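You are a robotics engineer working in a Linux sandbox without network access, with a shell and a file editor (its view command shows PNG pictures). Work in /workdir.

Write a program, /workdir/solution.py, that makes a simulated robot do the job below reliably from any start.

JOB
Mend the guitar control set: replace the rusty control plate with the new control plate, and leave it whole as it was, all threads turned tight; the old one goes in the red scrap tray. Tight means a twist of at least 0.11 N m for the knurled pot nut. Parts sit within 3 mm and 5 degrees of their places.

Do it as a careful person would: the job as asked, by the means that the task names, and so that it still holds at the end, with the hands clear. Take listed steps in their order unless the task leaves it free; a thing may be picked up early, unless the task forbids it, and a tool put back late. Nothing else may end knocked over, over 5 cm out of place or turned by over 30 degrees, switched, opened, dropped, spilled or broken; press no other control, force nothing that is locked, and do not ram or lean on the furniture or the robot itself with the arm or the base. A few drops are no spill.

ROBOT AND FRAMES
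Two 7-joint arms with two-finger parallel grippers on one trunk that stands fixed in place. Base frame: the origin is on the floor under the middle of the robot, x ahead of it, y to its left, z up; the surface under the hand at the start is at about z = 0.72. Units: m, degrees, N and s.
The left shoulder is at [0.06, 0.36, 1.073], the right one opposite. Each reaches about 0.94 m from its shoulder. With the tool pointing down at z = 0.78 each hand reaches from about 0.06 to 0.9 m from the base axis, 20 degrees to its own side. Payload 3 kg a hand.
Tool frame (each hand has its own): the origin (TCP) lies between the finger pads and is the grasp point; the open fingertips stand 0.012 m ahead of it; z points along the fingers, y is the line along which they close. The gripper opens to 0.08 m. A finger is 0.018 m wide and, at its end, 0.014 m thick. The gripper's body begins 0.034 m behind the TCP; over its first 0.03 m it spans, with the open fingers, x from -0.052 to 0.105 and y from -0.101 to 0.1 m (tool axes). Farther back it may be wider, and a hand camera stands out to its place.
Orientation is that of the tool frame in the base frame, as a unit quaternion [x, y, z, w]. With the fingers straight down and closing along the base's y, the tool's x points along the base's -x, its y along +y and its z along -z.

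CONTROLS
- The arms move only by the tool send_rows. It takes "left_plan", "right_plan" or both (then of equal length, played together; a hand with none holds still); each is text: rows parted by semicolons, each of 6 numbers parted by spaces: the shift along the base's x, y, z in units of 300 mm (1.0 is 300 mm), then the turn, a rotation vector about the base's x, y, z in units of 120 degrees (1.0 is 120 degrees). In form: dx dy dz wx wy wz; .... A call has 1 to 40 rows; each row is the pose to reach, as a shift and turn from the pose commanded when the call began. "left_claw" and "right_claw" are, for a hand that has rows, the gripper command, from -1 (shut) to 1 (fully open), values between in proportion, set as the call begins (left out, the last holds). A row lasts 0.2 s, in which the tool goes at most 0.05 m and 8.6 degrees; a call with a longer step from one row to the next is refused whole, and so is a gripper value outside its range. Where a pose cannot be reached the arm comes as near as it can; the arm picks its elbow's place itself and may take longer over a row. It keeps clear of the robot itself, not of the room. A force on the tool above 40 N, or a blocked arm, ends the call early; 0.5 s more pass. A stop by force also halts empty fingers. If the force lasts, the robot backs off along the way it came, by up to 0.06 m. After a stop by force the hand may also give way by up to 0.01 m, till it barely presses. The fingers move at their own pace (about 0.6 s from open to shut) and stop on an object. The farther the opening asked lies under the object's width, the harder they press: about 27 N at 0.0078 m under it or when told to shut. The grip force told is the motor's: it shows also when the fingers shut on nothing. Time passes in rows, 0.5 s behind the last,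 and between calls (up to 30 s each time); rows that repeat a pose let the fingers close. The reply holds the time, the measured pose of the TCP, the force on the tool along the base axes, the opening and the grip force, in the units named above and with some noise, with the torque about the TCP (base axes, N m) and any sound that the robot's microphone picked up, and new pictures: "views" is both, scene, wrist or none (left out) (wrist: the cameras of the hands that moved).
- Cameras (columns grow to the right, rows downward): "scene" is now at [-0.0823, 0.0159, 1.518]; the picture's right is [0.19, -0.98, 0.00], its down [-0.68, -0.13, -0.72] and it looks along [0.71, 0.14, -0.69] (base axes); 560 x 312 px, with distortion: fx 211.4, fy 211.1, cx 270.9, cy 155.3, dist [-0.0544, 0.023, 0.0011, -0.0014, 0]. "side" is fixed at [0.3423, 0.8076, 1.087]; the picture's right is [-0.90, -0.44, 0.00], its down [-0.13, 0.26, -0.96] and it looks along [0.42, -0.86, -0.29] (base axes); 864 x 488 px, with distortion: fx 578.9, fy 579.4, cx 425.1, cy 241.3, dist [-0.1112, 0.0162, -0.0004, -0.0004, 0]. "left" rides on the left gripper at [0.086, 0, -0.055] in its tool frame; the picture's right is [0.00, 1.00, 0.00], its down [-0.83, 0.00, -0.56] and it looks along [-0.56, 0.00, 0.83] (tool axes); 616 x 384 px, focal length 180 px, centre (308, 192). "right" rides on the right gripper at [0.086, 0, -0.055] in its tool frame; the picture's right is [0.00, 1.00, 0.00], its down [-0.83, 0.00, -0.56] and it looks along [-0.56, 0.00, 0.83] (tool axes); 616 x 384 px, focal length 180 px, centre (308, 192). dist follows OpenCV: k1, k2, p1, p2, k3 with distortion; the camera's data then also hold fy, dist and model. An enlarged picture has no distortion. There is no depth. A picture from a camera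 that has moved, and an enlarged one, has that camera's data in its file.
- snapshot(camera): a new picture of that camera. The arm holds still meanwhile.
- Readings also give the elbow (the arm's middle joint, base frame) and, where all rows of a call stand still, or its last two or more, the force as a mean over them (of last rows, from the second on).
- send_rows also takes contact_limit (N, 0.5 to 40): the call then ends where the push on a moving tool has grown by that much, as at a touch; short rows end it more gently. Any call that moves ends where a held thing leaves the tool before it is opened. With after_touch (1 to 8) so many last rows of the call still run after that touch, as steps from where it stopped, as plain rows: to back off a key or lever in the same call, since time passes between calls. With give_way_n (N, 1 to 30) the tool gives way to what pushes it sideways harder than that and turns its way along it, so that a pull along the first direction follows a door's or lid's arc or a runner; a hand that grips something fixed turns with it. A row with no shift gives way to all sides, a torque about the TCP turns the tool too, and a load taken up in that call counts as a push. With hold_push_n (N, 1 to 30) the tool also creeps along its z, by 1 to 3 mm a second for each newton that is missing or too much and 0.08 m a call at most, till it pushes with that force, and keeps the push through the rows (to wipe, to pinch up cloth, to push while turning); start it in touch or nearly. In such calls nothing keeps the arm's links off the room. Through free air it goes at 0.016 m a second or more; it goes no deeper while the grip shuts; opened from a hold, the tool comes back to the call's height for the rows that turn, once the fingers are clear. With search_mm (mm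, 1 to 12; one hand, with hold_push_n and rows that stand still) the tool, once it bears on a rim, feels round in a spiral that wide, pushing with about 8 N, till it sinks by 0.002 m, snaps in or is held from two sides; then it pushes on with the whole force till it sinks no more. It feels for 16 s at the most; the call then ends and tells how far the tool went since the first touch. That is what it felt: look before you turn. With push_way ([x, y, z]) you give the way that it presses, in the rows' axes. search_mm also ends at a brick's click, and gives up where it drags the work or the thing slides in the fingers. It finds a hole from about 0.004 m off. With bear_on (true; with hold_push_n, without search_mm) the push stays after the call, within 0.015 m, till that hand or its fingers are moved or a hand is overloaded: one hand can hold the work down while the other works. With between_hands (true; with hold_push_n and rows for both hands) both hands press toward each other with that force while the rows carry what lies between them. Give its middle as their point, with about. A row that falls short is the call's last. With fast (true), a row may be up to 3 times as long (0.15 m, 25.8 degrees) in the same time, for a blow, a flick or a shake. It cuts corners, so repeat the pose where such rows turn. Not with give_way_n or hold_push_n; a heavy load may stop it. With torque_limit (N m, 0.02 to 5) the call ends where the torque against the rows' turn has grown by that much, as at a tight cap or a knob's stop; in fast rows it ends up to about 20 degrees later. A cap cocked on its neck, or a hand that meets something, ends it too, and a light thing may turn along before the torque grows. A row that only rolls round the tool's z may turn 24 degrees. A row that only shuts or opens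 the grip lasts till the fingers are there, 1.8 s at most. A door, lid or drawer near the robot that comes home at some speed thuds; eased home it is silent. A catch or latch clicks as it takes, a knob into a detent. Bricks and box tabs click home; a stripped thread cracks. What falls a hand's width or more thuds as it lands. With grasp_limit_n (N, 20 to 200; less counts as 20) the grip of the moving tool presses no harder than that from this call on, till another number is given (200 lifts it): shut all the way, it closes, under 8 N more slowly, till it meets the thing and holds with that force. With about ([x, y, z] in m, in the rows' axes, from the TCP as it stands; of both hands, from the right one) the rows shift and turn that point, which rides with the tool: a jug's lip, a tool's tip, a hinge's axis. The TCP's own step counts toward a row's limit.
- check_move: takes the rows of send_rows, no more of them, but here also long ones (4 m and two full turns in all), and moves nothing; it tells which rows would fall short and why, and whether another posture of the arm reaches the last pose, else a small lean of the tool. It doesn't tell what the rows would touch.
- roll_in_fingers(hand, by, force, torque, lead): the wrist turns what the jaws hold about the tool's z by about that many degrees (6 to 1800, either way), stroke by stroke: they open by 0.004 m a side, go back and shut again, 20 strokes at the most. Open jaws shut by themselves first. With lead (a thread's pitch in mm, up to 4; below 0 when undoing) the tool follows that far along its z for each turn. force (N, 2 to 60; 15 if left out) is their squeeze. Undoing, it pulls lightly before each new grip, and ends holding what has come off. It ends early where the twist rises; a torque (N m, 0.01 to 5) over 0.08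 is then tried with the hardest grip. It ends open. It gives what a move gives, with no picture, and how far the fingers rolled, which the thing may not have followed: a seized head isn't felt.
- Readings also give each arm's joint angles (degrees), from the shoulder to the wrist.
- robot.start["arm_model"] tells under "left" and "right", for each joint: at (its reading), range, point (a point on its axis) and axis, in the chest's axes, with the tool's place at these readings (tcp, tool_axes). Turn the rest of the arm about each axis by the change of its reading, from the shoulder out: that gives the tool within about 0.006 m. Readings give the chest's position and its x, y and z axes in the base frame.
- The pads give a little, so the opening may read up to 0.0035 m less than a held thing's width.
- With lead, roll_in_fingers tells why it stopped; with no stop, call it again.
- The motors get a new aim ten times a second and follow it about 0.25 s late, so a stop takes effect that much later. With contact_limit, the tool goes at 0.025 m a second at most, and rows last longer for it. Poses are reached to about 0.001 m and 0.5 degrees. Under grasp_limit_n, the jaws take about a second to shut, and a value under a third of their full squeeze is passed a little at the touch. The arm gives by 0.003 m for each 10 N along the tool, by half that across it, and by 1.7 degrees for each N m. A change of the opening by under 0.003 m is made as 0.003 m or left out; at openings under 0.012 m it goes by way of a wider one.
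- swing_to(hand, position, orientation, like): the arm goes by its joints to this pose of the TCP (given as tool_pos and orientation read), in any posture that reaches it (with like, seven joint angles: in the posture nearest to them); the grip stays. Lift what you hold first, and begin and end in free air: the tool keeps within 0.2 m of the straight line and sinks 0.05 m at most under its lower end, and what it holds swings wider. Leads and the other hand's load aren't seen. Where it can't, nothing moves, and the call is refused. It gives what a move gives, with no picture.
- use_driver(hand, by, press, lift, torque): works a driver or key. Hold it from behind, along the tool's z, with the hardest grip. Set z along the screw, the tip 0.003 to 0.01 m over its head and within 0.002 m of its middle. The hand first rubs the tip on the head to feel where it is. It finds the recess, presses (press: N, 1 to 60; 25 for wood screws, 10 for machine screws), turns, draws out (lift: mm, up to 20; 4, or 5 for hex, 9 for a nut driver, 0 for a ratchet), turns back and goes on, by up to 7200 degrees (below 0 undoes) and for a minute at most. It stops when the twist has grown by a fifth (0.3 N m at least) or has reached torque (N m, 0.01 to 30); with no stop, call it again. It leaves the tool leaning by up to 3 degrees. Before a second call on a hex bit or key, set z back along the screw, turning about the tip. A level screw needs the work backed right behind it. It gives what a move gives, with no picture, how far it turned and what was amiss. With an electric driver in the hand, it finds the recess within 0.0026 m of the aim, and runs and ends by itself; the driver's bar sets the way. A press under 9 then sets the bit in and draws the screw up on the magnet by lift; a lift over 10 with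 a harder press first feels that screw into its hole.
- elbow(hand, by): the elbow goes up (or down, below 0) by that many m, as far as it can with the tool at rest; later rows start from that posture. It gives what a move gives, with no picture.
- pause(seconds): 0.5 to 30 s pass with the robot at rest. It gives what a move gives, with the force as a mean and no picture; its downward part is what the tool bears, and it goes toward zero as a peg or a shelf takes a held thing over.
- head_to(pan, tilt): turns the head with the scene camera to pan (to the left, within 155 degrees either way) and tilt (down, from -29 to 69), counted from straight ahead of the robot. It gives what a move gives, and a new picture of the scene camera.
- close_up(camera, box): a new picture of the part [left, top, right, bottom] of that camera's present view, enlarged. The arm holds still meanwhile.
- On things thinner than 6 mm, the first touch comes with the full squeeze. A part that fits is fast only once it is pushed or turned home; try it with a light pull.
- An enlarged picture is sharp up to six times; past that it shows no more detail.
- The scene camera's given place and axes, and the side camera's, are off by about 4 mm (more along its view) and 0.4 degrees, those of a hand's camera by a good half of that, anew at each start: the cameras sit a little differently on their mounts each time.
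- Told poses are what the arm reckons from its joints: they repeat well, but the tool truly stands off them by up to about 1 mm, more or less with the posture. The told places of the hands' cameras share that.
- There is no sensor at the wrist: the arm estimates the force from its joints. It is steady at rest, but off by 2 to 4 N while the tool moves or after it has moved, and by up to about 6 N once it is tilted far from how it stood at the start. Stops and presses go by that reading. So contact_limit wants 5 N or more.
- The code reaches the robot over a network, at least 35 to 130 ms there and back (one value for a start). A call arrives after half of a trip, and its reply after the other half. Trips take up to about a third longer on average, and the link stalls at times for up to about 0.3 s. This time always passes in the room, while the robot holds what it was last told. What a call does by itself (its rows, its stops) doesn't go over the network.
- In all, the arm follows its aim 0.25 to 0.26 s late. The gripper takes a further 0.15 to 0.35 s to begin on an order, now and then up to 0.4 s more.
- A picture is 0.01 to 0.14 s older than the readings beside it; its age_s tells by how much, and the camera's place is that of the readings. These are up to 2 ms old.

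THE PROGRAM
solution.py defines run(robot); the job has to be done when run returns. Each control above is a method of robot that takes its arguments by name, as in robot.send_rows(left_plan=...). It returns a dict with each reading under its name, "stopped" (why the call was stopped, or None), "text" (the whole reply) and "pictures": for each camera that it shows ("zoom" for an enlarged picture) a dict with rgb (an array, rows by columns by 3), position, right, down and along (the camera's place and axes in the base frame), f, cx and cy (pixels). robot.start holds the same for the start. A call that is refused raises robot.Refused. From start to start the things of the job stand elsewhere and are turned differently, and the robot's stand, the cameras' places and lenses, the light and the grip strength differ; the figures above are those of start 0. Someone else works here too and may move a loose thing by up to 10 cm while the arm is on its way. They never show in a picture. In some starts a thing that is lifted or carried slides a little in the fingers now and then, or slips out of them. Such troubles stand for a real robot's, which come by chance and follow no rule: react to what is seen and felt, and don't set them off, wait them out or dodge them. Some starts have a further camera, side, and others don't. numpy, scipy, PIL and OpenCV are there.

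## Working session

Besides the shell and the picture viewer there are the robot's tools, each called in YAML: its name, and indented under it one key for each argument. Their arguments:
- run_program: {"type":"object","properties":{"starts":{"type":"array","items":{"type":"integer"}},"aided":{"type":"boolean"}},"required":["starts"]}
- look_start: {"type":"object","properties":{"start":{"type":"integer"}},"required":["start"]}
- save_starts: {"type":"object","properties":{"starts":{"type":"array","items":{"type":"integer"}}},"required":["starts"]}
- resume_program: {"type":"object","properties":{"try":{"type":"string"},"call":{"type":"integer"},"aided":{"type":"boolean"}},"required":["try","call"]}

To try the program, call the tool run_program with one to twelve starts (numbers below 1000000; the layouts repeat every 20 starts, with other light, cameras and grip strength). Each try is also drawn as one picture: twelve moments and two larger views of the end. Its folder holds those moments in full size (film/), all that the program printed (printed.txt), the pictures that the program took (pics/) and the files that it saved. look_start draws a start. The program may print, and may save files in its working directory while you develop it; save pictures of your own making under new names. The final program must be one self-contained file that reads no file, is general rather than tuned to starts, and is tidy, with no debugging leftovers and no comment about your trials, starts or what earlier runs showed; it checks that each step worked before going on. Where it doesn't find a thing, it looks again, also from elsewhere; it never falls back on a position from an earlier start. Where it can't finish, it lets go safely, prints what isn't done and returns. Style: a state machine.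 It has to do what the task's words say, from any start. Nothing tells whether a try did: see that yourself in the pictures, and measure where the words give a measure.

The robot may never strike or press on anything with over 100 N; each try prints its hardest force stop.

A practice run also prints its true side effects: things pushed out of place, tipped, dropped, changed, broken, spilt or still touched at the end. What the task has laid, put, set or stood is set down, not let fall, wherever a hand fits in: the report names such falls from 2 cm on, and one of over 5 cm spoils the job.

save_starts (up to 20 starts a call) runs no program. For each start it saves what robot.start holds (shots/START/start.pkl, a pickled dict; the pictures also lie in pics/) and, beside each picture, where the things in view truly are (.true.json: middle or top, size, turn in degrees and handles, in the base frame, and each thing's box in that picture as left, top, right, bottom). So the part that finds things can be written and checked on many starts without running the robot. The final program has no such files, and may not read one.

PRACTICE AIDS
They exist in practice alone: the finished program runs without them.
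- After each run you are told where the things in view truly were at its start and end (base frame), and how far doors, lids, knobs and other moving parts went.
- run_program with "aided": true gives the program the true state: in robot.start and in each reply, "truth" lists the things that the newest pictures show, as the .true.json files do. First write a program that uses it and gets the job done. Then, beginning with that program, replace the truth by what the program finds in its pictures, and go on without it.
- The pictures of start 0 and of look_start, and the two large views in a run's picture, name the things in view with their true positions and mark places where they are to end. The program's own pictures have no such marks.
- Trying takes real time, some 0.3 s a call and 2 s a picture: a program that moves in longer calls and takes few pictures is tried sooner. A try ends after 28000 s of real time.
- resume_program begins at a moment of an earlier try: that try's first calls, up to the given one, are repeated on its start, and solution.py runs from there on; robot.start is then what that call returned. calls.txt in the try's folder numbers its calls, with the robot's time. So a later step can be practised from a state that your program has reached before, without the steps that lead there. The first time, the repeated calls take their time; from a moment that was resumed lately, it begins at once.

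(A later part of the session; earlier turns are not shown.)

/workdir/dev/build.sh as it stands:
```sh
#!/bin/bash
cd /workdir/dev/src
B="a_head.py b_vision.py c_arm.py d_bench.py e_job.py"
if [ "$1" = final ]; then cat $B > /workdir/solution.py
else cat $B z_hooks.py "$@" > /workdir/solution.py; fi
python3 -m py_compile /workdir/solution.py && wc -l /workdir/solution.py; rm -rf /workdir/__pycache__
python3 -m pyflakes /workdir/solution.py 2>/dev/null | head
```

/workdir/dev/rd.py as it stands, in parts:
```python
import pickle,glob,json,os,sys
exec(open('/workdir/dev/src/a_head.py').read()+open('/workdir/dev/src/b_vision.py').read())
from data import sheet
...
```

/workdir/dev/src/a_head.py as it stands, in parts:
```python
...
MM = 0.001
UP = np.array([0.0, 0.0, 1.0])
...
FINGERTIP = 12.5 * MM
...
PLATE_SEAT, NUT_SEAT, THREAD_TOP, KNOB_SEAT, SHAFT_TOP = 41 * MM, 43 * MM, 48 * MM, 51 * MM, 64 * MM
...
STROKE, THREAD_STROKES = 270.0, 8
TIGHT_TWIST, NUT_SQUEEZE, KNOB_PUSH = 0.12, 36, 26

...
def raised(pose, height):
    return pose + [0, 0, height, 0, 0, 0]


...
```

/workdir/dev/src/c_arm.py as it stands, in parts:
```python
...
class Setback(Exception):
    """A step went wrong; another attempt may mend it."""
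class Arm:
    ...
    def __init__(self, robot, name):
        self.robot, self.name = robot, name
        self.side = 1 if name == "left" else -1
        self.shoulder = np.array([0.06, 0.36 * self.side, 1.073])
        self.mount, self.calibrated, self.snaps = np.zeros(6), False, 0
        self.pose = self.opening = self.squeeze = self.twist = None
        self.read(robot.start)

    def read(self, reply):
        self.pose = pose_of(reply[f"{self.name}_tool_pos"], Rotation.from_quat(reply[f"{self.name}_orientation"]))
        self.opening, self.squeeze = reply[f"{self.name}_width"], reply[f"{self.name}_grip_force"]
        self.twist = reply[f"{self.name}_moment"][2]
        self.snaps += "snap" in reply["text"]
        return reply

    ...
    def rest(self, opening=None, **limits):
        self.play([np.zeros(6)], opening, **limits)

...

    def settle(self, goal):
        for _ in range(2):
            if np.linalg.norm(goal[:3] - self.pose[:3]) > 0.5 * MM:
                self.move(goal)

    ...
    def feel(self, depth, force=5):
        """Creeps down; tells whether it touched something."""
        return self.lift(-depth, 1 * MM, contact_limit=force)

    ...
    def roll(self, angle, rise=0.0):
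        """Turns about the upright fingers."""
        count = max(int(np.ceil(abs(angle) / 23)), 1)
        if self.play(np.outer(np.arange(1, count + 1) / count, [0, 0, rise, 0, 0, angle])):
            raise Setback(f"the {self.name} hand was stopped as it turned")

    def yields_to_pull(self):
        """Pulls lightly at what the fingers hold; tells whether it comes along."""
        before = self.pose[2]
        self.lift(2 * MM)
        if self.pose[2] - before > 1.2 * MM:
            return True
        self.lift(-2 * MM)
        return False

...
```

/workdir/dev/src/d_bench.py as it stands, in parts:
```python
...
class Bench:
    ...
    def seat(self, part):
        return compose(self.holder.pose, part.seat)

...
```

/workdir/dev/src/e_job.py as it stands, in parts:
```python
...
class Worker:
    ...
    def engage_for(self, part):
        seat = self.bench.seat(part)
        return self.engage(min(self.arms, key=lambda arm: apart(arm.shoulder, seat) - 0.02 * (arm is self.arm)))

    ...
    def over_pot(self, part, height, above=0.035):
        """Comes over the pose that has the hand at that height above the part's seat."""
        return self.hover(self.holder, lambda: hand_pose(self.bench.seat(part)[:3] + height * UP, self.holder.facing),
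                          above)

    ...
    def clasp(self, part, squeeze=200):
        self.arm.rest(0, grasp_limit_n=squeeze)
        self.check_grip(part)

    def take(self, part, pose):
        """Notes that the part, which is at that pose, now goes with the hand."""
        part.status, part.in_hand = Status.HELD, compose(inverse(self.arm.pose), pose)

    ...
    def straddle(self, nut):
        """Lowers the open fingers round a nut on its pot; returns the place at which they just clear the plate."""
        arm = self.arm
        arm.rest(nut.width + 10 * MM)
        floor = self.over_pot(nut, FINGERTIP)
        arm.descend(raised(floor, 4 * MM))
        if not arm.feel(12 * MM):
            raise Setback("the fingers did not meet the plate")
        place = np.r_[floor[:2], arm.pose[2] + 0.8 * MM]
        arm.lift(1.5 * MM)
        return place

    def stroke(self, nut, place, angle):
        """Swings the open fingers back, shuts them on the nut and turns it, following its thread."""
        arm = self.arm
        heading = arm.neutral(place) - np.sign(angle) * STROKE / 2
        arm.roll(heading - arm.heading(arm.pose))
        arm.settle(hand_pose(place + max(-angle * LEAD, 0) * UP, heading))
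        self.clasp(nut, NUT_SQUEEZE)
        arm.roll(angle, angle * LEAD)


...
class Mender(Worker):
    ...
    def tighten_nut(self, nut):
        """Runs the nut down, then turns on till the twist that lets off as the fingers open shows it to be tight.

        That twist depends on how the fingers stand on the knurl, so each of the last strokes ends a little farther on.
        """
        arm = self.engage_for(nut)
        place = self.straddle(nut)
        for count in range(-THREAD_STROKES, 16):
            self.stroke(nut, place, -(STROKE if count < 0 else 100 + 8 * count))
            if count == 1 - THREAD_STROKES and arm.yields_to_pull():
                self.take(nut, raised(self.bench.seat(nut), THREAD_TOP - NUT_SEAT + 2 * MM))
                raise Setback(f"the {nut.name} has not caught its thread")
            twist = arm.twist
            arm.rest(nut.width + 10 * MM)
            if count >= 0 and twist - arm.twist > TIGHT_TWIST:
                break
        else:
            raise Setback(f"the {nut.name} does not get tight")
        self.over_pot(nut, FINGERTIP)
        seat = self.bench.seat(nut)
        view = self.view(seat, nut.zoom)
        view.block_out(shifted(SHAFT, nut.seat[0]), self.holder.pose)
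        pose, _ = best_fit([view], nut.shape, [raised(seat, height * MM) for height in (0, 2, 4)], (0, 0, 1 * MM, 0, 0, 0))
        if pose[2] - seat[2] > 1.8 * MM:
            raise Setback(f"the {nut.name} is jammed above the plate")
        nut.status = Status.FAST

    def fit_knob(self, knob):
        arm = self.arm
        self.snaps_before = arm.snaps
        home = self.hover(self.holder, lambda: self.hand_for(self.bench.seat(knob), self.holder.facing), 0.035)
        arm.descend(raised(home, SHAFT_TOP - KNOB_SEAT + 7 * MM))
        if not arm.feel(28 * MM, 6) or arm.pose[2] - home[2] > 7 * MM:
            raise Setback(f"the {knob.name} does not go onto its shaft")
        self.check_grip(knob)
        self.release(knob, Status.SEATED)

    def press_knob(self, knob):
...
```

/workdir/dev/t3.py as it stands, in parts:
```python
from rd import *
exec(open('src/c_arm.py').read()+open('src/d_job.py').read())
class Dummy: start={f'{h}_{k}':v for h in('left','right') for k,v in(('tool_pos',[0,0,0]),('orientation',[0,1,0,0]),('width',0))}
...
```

```bash
cd /workdir/dev; python3 - <<'E'
def sub(p,a,b):
    s=open(p).read(); assert s.count(a)==1,(p,a,s.count(a)); open(p,'w').write(s.replace(a,b))
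sub('src/a_head.py','TIGHT_TWIST, NUT_SQUEEZE, KNOB_PUSH = 0.12, 36, 26','NUT_SQUEEZE, KNOB_PUSH = 36, 26')
sub('src/c_arm.py','self.pose = self.opening = self.squeeze = self.twist = None','self.pose = self.opening = self.squeeze = None')
sub('src/c_arm.py','''        self.twist = reply[f"{self.name}_moment"][2]
''','')
sub('src/c_arm.py','''    def settle(self, goal):
        for _ in range(2):
            if np.linalg.norm(goal[:3] - self.pose[:3]) > 0.5 * MM:
''','''    def settle(self, goal, tolerance=0.5 * MM):
        for _ in range(2):
            if np.linalg.norm(goal[:3] - self.pose[:3]) > tolerance:
''')
sub('src/c_arm.py','''    def yields_to_pull(self):''','''    def slips_round(self):
        """Turns clockwise in short steps; tells whether the fingers ride over the corners of what they hold."""
        openings = []
        for step in range(14):
            self.roll(-10)
            openings.append(self.opening)
            if step > 4 and np.ptp(openings) > 0.65 * MM and openings[-1] - openings[-2] > 0.2 * MM:
                return True
        return False

    def yields_to_pull(self):''')
sub('src/e_job.py','* UP, heading))\n        self.clasp(nut, NUT_SQUEEZE)','* UP, heading), 0.8 * MM)\n        self.clasp(nut, NUT_SQUEEZE)')
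s=open('src/e_job.py').read()
a=s.index('        """Runs the nut down, then'); b=s.index('        self.over_pot(nut, FINGERTIP)\n        seat')
s=s[:a]+'''        """Runs the nut down and turns on till the fingers slip on its knurl, which takes more than the twist asked."""
        arm = self.engage_for(nut)
        place = self.straddle(nut)
        for count in range(2 * THREAD_STROKES):
            run_down = count >= THREAD_STROKES
            self.stroke(nut, place, -STROKE / 3 if run_down else -STROKE)
            if count == 1 and arm.yields_to_pull():
                self.take(nut, raised(self.bench.seat(nut), THREAD_TOP - NUT_SEAT + 2 * MM))
                raise Setback(f"the {nut.name} has not caught its thread")
            tight = run_down and arm.slips_round()
            arm.rest(nut.width + 10 * MM)
            if tight:
                break
        else:
            raise Setback(f"the {nut.name} does not get tight")
'''+s[b:]
open('src/e_job.py','w').write(s)
sub('src/e_job.py','''        if not arm.feel(28 * MM, 6) or arm.pose[2] - home[2] > 7 * MM:
''','''        arm.feel(28 * MM, 6)
        if arm.pose[2] - home[2] > 7 * MM:
            arm.rest(hold_push_n=8, search_mm=2)
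        if abs(arm.pose[2] - home[2]) > 7 * MM:
''')
E
./build.sh
```

```text
1298 /workdir/solution.py
```

run_program:
  starts: [3,5,8,12,13,14,15,16,17,18]
  aided: true

```text
start 3: the program ran to its end; ended at 850 s after 517 calls; force stops 0; side effects: none; picture: runs/027_start3/film.png
truly, at the start (base frame, m): new control plate middle [0.695, 0.165, 0.739], turned -90.0 degrees; knurled pot nut middle [0.735, -0.034, 0.775], turned -90.0 degrees; knurled control knob middle [0.735, -0.034, 0.79], turned -90.0 degrees; knurled pot nut middle [0.735, -0.088, 0.775], turned -90.0 degrees; knurled control knob middle [0.735, -0.088, 0.79], turned -90.0 degrees; rusty control plate middle [0.735, -0.03, 0.771], turned -90.0 degrees; scrap tray top [0.745, -0.23, 0.733], turned -90.0 degrees; red scrap tray middle [0.745, -0.23, 0.74], turned -90.0 degrees; harness holder middle [0.735, -0.03, 0.761], turned -90.0 degrees; repair parts board middle [0.745, -0.03, 0.729], turned -90.0 degrees
truly, at the end (base frame, m): new control plate middle [0.736, -0.03, 0.771], turned -90.0 degrees; knurled pot nut middle [0.736, -0.034, 0.775], turned -125.0 degrees; knurled control knob middle [0.736, -0.034, 0.79], turned -87.0 degrees; knurled pot nut middle [0.736, -0.088, 0.775], turned -109.0 degrees; knurled control knob middle [0.736, -0.088, 0.79], turned -88.0 degrees; rusty control plate middle [0.739, -0.23, 0.734], turned -180.0 degrees; scrap tray top [0.745, -0.23, 0.733], turned -90.0 degrees
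! 235 fit_plate the left hand was stopped on its way
The new plate is on, the nuts are tight, the knobs are fast and the rusty plate is in the tray.
calls 517 t 849.9 cpu 17

start 5: the program ran to its end; ended at 872 s after 504 calls; force stops 0; side effects: none; picture: runs/027_start5/film.png
truly, at the start (base frame, m): new control plate middle [0.545, 0.215, 0.739], turned -90.0 degrees; knurled pot nut middle [0.585, 0.016, 0.775], turned -90.0 degrees; knurled control knob middle [0.585, 0.016, 0.79], turned -90.0 degrees; knurled pot nut middle [0.585, -0.038, 0.775], turned -90.0 degrees; knurled control knob middle [0.585, -0.038, 0.79], turned -90.0 degrees; rusty control plate middle [0.585, 0.02, 0.771], turned -90.0 degrees; scrap tray top [0.595, -0.18, 0.733], turned -90.0 degrees; repair leaflet middle [0.834, 0.041, 0.853], turned -90.0 degrees; red scrap tray middle [0.595, -0.18, 0.74], turned -90.0 degrees; harness holder middle [0.585, 0.02, 0.761], turned -90.0 degrees; repair parts board middle [0.595, 0.02, 0.729], turned -90.0 degrees; blue flannel middle [0.73, -0.401, 0.737], its own corners [[0.7, -0.328, 0.721], [0.656, -0.429, 0.722], [0.753, -0.497, 0.727], [0.804, -0.321, 0.723]], 30% lying open; red tape gun middle [0.93, 0.446, 0.749], turned -90.0 degrees
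truly, at the end (base frame, m): new control plate middle [0.585, 0.019, 0.771], turned -91.0 degrees; knurled pot nut middle [0.585, 0.015, 0.775], turned -47.0 degrees; knurled control knob middle [0.585, 0.015, 0.79], turned -92.0 degrees; knurled pot nut middle [0.584, -0.039, 0.775], turned -111.0 degrees; knurled control knob middle [0.584, -0.039, 0.79], turned -90.0 degrees; rusty control plate middle [0.593, -0.181, 0.734], turned -180.0 degrees; scrap tray top [0.595, -0.18, 0.733], turned -90.0 degrees; blue flannel middle [0.73, -0.401, 0.737], its own corners [[0.7, -0.328, 0.721], [0.656, -0.429, 0.722], [0.753, -0.497, 0.727], [0.804, -0.321, 0.723]], 30% lying open; red scrap tray middle [0.595, -0.18, 0.74], turned -90.0 degrees
The new plate is on, the nuts are tight, the knobs are fast and the rusty plate is in the tray.
calls 504 t 872.4 cpu 15

start 8: the program ran to its end; ended at 823 s after 491 calls; force stops 0; side effects: none; picture: runs/027_start8/film.png
truly, at the start (base frame, m): new control plate middle [0.545, 0.115, 0.739], turned -90.0 degrees; knurled pot nut middle [0.585, -0.084, 0.775], turned -90.0 degrees; knurled control knob middle [0.585, -0.084, 0.79], turned -90.0 degrees; knurled pot nut middle [0.585, -0.138, 0.775], turned -90.0 degrees; knurled control knob middle [0.585, -0.138, 0.79], turned -90.0 degrees; rusty control plate middle [0.585, -0.08, 0.771], turned -90.0 degrees; scrap tray top [0.595, -0.28, 0.733], turned -90.0 degrees; red scrap tray middle [0.595, -0.28, 0.74], turned -90.0 degrees; blue flannel middle [0.73, -0.501, 0.737], its own corners [[0.7, -0.428, 0.721], [0.656, -0.529, 0.722], [0.753, -0.597, 0.727], [0.804, -0.421, 0.723]], 30% lying open; harness holder middle [0.585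, -0.08, 0.761], turned -90.0 degrees; repair parts board middle [0.595, -0.08, 0.729], turned -90.0 degrees; repair leaflet middle [0.851, -0.045, 0.853], turned -91.0 degrees
truly, at the end (base frame, m): new control plate middle [0.582, -0.082, 0.771], turned -91.0 degrees; knurled pot nut middle [0.582, -0.085, 0.775], turned -123.0 degrees; knurled control knob middle [0.582, -0.085, 0.79], turned -88.0 degrees; knurled pot nut middle [0.581, -0.139, 0.775], turned -125.0 degrees; knurled control knob middle [0.581, -0.139, 0.79], turned -90.0 degrees; rusty control plate middle [0.59, -0.28, 0.734], turned -180.0 degrees; scrap tray top [0.596, -0.28, 0.733], turned -90.0 degrees; red scrap tray middle [0.596, -0.28, 0.74], turned -90.0 degrees; blue flannel middle [0.73, -0.501, 0.737], its own corners [[0.7, -0.428, 0.721], [0.656, -0.529, 0.722], [0.753, -0.597, 0.727], [0.804, -0.421, 0.723]], 30% lying open
! 241 fit_plate the new plate does not pass the shafts
The new plate is on, the nuts are tight, the knobs are fast and the rusty plate is in the tray.
calls 491 t 823.3 cpu 15

start 12: the program ran to its end; ended at 930 s after 553 calls; force stops 0; side effects: none; picture: runs/027_start12/film.png
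truly, at the start (base frame, m): new control plate middle [0.595, 0.165, 0.739], turned -90.0 degrees; knurled pot nut middle [0.635, -0.034, 0.775], turned -90.0 degrees; knurled control knob middle [0.635, -0.034, 0.79], turned -90.0 degrees; knurled pot nut middle [0.635, -0.088, 0.775], turned -90.0 degrees; knurled control knob middle [0.635, -0.088, 0.79], turned -90.0 degrees; rusty control plate middle [0.635, -0.03, 0.771], turned -90.0 degrees; scrap tray top [0.645, -0.23, 0.733], turned -90.0 degrees; red scrap tray middle [0.645, -0.23, 0.74], turned -90.0 degrees; harness holder middle [0.635, -0.03, 0.761], turned -90.0 degrees; repair parts board middle [0.645, -0.03, 0.729], turned -90.0 degrees; blue flannel middle [0.78, -0.451, 0.737], its own corners [[0.75, -0.378, 0.721], [0.706, -0.479, 0.722], [0.803, -0.547, 0.727], [0.854, -0.371, 0.723]], 30% lying open
truly, at the end (base frame, m): new control plate middle [0.635, -0.031, 0.771], turned -90.0 degrees; knurled pot nut middle [0.634, -0.034, 0.775], turned -109.0 degrees; knurled control knob middle [0.634, -0.034, 0.79], turned -93.0 degrees; knurled pot nut middle [0.634, -0.088, 0.775], turned -148.0 degrees; knurled control knob middle [0.634, -0.088, 0.79], turned -114.0 degrees; rusty control plate middle [0.642, -0.23, 0.734], turned -180.0 degrees; scrap tray top [0.645, -0.23, 0.733], turned -90.0 degrees; red scrap tray middle [0.645, -0.23, 0.74], turned -90.0 degrees; blue flannel middle [0.78, -0.451, 0.737], its own corners [[0.75, -0.378, 0.721], [0.706, -0.479, 0.722], [0.803, -0.547, 0.727], [0.854, -0.371, 0.723]], 30% lying open
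! 252 fit_plate the new plate does not pass the shafts
! 370 pick_up the middle nut is not where it was
! 483 fit_knob the right hand was stopped on its way
The new plate is on, the nuts are tight, the knobs are fast and the rusty plate is in the tray.
calls 553 t 930.0 cpu 19

start 13: the program ran to its end; ended at 848 s after 526 calls; force stops 0; side effects: none; picture: runs/027_start13/film.png
truly, at the start (base frame, m): new control plate middle [0.645, 0.265, 0.739], turned -90.0 degrees; knurled pot nut middle [0.685, 0.066, 0.775], turned -90.0 degrees; knurled control knob middle [0.685, 0.066, 0.79], turned -90.0 degrees; knurled pot nut middle [0.685, 0.012, 0.775], turned -90.0 degrees; knurled control knob middle [0.685, 0.012, 0.79], turned -90.0 degrees; rusty control plate middle [0.685, 0.07, 0.771], turned -90.0 degrees; scrap tray top [0.695, -0.13, 0.733], turned -90.0 degrees; red scrap tray middle [0.695, -0.13, 0.74], turned -90.0 degrees; harness holder middle [0.685, 0.07, 0.761], turned -90.0 degrees; blue flannel middle [0.83, -0.351, 0.737], its own corners [[0.8, -0.278, 0.721], [0.756, -0.379, 0.722], [0.853, -0.447, 0.727], [0.904, -0.271, 0.723]], 30% lying open; repair parts board middle [0.695, 0.07, 0.729], turned -90.0 degrees
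truly, at the end (base frame, m): new control plate middle [0.684, 0.069, 0.771], turned -91.0 degrees; knurled pot nut middle [0.684, 0.065, 0.775], turned 128.0 degrees; knurled control knob middle [0.684, 0.065, 0.79], turned -92.0 degrees; knurled pot nut middle [0.683, 0.011, 0.775], turned 113.0 degrees; knurled control knob middle [0.683, 0.011, 0.79], turned -87.0 degrees; rusty control plate middle [0.695, -0.13, 0.734], turned -180.0 degrees; scrap tray top [0.695, -0.13, 0.733], turned -90.0 degrees
! 278 pick_up the outer nut is not where it was
The new plate is on, the nuts are tight, the knobs are fast and the rusty plate is in the tray.
calls 526 t 848.4 cpu 17

start 14: the program ran to its end; ended at 868 s after 510 calls; force stops 0; side effects: none; picture: runs/027_start14/film.png
truly, at the start (base frame, m): new control plate middle [0.545, 0.215, 0.739], turned -90.0 degrees; knurled pot nut middle [0.585, 0.016, 0.775], turned -90.0 degrees; knurled control knob middle [0.585, 0.016, 0.79], turned -90.0 degrees; knurled pot nut middle [0.585, -0.038, 0.775], turned -90.0 degrees; knurled control knob middle [0.585, -0.038, 0.79], turned -90.0 degrees; rusty control plate middle [0.585, 0.02, 0.771], turned -90.0 degrees; scrap tray top [0.595, -0.18, 0.733], turned -90.0 degrees; red scrap tray middle [0.595, -0.18, 0.74], turned -90.0 degrees; blue flannel middle [0.73, -0.401, 0.737], its own corners [[0.7, -0.328, 0.721], [0.656, -0.429, 0.722], [0.753, -0.497, 0.727], [0.804, -0.321, 0.723]], 30% lying open; repair leaflet middle [0.846, -0.014, 0.853], turned -95.0 degrees; harness holder middle [0.585, 0.02, 0.761], turned -90.0 degrees; repair parts board middle [0.595, 0.02, 0.729], turned -90.0 degrees
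truly, at the end (base frame, m): new control plate middle [0.586, 0.017, 0.771], turned -90.0 degrees; knurled pot nut middle [0.586, 0.014, 0.775], turned 152.0 degrees; knurled control knob middle [0.586, 0.014, 0.79], turned -90.0 degrees; knurled pot nut middle [0.586, -0.04, 0.775], turned -99.0 degrees; knurled control knob middle [0.586, -0.04, 0.79], turned -88.0 degrees; rusty control plate middle [0.592, -0.18, 0.734], turned -180.0 degrees; scrap tray top [0.596, -0.18, 0.733], turned -90.0 degrees; blue flannel middle [0.73, -0.401, 0.737], its own corners [[0.7, -0.328, 0.721], [0.656, -0.429, 0.722], [0.753, -0.497, 0.727], [0.804, -0.321, 0.723]], 30% lying open; red scrap tray middle [0.596, -0.18, 0.74], turned -90.0 degrees
The new plate is on, the nuts are tight, the knobs are fast and the rusty plate is in the tray.
calls 510 t 868.4 cpu 16

start 15: the program ran to its end; ended at 810 s after 492 calls; force stops 0; side effects: none; picture: runs/027_start15/film.png
truly, at the start (base frame, m): new control plate middle [0.695, 0.165, 0.739], turned -90.0 degrees; knurled pot nut middle [0.735, -0.034, 0.775], turned -90.0 degrees; knurled control knob middle [0.735, -0.034, 0.79], turned -90.0 degrees; knurled pot nut middle [0.735, -0.088, 0.775], turned -90.0 degrees; knurled control knob middle [0.735, -0.088, 0.79], turned -90.0 degrees; rusty control plate middle [0.735, -0.03, 0.771], turned -90.0 degrees; scrap tray top [0.745, -0.23, 0.733], turned -90.0 degrees; red scrap tray middle [0.745, -0.23, 0.74], turned -90.0 degrees; harness holder middle [0.735, -0.03, 0.761], turned -90.0 degrees; repair parts board middle [0.745, -0.03, 0.729], turned -90.0 degrees
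truly, at the end (base frame, m): new control plate middle [0.734, -0.031, 0.771], turned -90.0 degrees; knurled pot nut middle [0.735, -0.034, 0.775], turned -120.0 degrees; knurled control knob middle [0.735, -0.034, 0.79], turned -89.0 degrees; knurled pot nut middle [0.735, -0.088, 0.775], turned -122.0 degrees; knurled control knob middle [0.735, -0.088, 0.79], turned -91.0 degrees; rusty control plate middle [0.742, -0.231, 0.734], turned 180.0 degrees; scrap tray top [0.745, -0.23, 0.733], turned -90.0 degrees
The new plate is on, the nuts are tight, the knobs are fast and the rusty plate is in the tray.
calls 492 t 810.0 cpu 16

start 16: the program ran to its end; ended at 824 s after 500 calls; force stops 0; side effects: none; picture: runs/027_start16/film.png
truly, at the start (base frame, m): new control plate middle [0.545, 0.215, 0.739], turned -90.0 degrees; knurled pot nut middle [0.585, 0.016, 0.775], turned -90.0 degrees; knurled control knob middle [0.585, 0.016, 0.79], turned -90.0 degrees; knurled pot nut middle [0.585, -0.038, 0.775], turned -90.0 degrees; knurled control knob middle [0.585, -0.038, 0.79], turned -90.0 degrees; rusty control plate middle [0.585, 0.02, 0.771], turned -90.0 degrees; scrap tray top [0.595, -0.18, 0.733], turned -90.0 degrees; red scrap tray middle [0.595, -0.18, 0.74], turned -90.0 degrees; repair leaflet middle [0.844, -0.091, 0.853], turned -83.0 degrees; blue flannel middle [0.73, -0.401, 0.737], its own corners [[0.7, -0.328, 0.721], [0.656, -0.429, 0.722], [0.753, -0.497, 0.727], [0.804, -0.321, 0.723]], 30% lying open; harness holder middle [0.585, 0.02, 0.761], turned -90.0 degrees; repair parts board middle [0.595, 0.02, 0.729], turned -90.0 degrees
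truly, at the end (base frame, m): new control plate middle [0.584, 0.021, 0.771], turned -91.0 degrees; knurled pot nut middle [0.584, 0.017, 0.775], turned -127.0 degrees; knurled control knob middle [0.584, 0.017, 0.79], turned -89.0 degrees; knurled pot nut middle [0.583, -0.037, 0.775], turned -113.0 degrees; knurled control knob middle [0.583, -0.037, 0.79], turned -91.0 degrees; rusty control plate middle [0.596, -0.18, 0.734], turned -180.0 degrees; scrap tray top [0.595, -0.18, 0.733], turned -90.0 degrees; blue flannel middle [0.73, -0.401, 0.737], its own corners [[0.7, -0.328, 0.721], [0.656, -0.429, 0.722], [0.753, -0.497, 0.727], [0.804, -0.321, 0.723]], 30% lying open; red scrap tray middle [0.595, -0.18, 0.74], turned -90.0 degrees
The new plate is on, the nuts are tight, the knobs are fast and the rusty plate is in the tray.
calls 500 t 824.0 cpu 15

start 17: the program ran to its end; ended at 883 s after 525 calls; force stops 0; side effects: none; picture: runs/027_start17/film.png
truly, at the start (base frame, m): new control plate middle [0.545, 0.215, 0.739], turned -90.0 degrees; knurled pot nut middle [0.585, 0.016, 0.775], turned -90.0 degrees; knurled control knob middle [0.585, 0.016, 0.79], turned -90.0 degrees; knurled pot nut middle [0.585, -0.038, 0.775], turned -90.0 degrees; knurled control knob middle [0.585, -0.038, 0.79], turned -90.0 degrees; rusty control plate middle [0.585, 0.02, 0.771], turned -90.0 degrees; scrap tray top [0.595, -0.18, 0.733], turned -90.0 degrees; red scrap tray middle [0.595, -0.18, 0.74], turned -90.0 degrees; harness holder middle [0.585, 0.02, 0.761], turned -90.0 degrees; blue flannel middle [0.73, -0.401, 0.737], its own corners [[0.7, -0.328, 0.721], [0.656, -0.429, 0.722], [0.753, -0.497, 0.727],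 [0.804, -0.321, 0.723]], 30% lying open; repair parts board middle [0.595, 0.02, 0.729], turned -90.0 degrees; repair leaflet middle [0.841, -0.041, 0.853], turned -93.0 degrees
truly, at the end (base frame, m): new control plate middle [0.584, 0.019, 0.771], turned -90.0 degrees; knurled pot nut middle [0.585, 0.016, 0.775], turned -51.0 degrees; knurled control knob middle [0.585, 0.016, 0.79], turned -91.0 degrees; knurled pot nut middle [0.584, -0.038, 0.775], turned 124.0 degrees; knurled control knob middle [0.584, -0.038, 0.79], turned -91.0 degrees; rusty control plate middle [0.599, -0.18, 0.734], turned -180.0 degrees; scrap tray top [0.595, -0.18, 0.733], turned -90.0 degrees; blue flannel middle [0.73, -0.401, 0.737], its own corners [[0.7, -0.328, 0.721], [0.656, -0.429, 0.722], [0.753, -0.497, 0.727], [0.804, -0.321, 0.723]], 30% lying open; red scrap tray middle [0.595, -0.18, 0.74], turned -90.0 degrees
The new plate is on, the nuts are tight, the knobs are fast and the rusty plate is in the tray.
calls 525 t 882.5 cpu 16

start 18: the program ran to its end; ended at 834 s after 503 calls; force stops 0; side effects: none; picture: runs/027_start18/film.png
truly, at the start (base frame, m): new control plate middle [0.595, 0.165, 0.739], turned -90.0 degrees; knurled pot nut middle [0.635, -0.034, 0.775], turned -90.0 degrees; knurled control knob middle [0.635, -0.034, 0.79], turned -90.0 degrees; knurled pot nut middle [0.635, -0.088, 0.775], turned -90.0 degrees; knurled control knob middle [0.635, -0.088, 0.79], turned -90.0 degrees; rusty control plate middle [0.635, -0.03, 0.771], turned -90.0 degrees; scrap tray top [0.645, -0.23, 0.733], turned -90.0 degrees; harness holder middle [0.635, -0.03, 0.761], turned -90.0 degrees; red scrap tray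 middle [0.645, -0.23, 0.74], turned -90.0 degrees; repair parts board middle [0.645, -0.03, 0.729], turned -90.0 degrees; blue flannel middle [0.78, -0.451, 0.737], its own corners [[0.75, -0.378, 0.721], [0.706, -0.478, 0.722], [0.803, -0.547, 0.727], [0.854, -0.371, 0.723]], 30% lying open
truly, at the end (base frame, m): new control plate middle [0.634, -0.029, 0.771], turned -90.0 degrees; knurled pot nut middle [0.635, -0.033, 0.775], turned -115.0 degrees; knurled control knob middle [0.635, -0.033, 0.79], turned -99.0 degrees; knurled pot nut middle [0.634, -0.087, 0.775], turned -105.0 degrees; knurled control knob middle [0.634, -0.087, 0.79], turned -91.0 degrees; rusty control plate middle [0.64, -0.23, 0.734], turned 180.0 degrees; scrap tray top [0.646, -0.23, 0.733], turned -90.0 degrees; red scrap tray middle [0.646, -0.23, 0.74], turned -90.0 degrees; blue flannel middle [0.78, -0.451, 0.737], its own corners [[0.75, -0.378, 0.721], [0.706, -0.478, 0.722], [0.803, -0.547, 0.727], [0.854, -0.371, 0.723]], 30% lying open
! 58 park the right hand was stopped on its way
The new plate is on, the nuts are tight, the knobs are fast and the rusty plate is in the tray.
calls 503 t 834.2 cpu 16
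```

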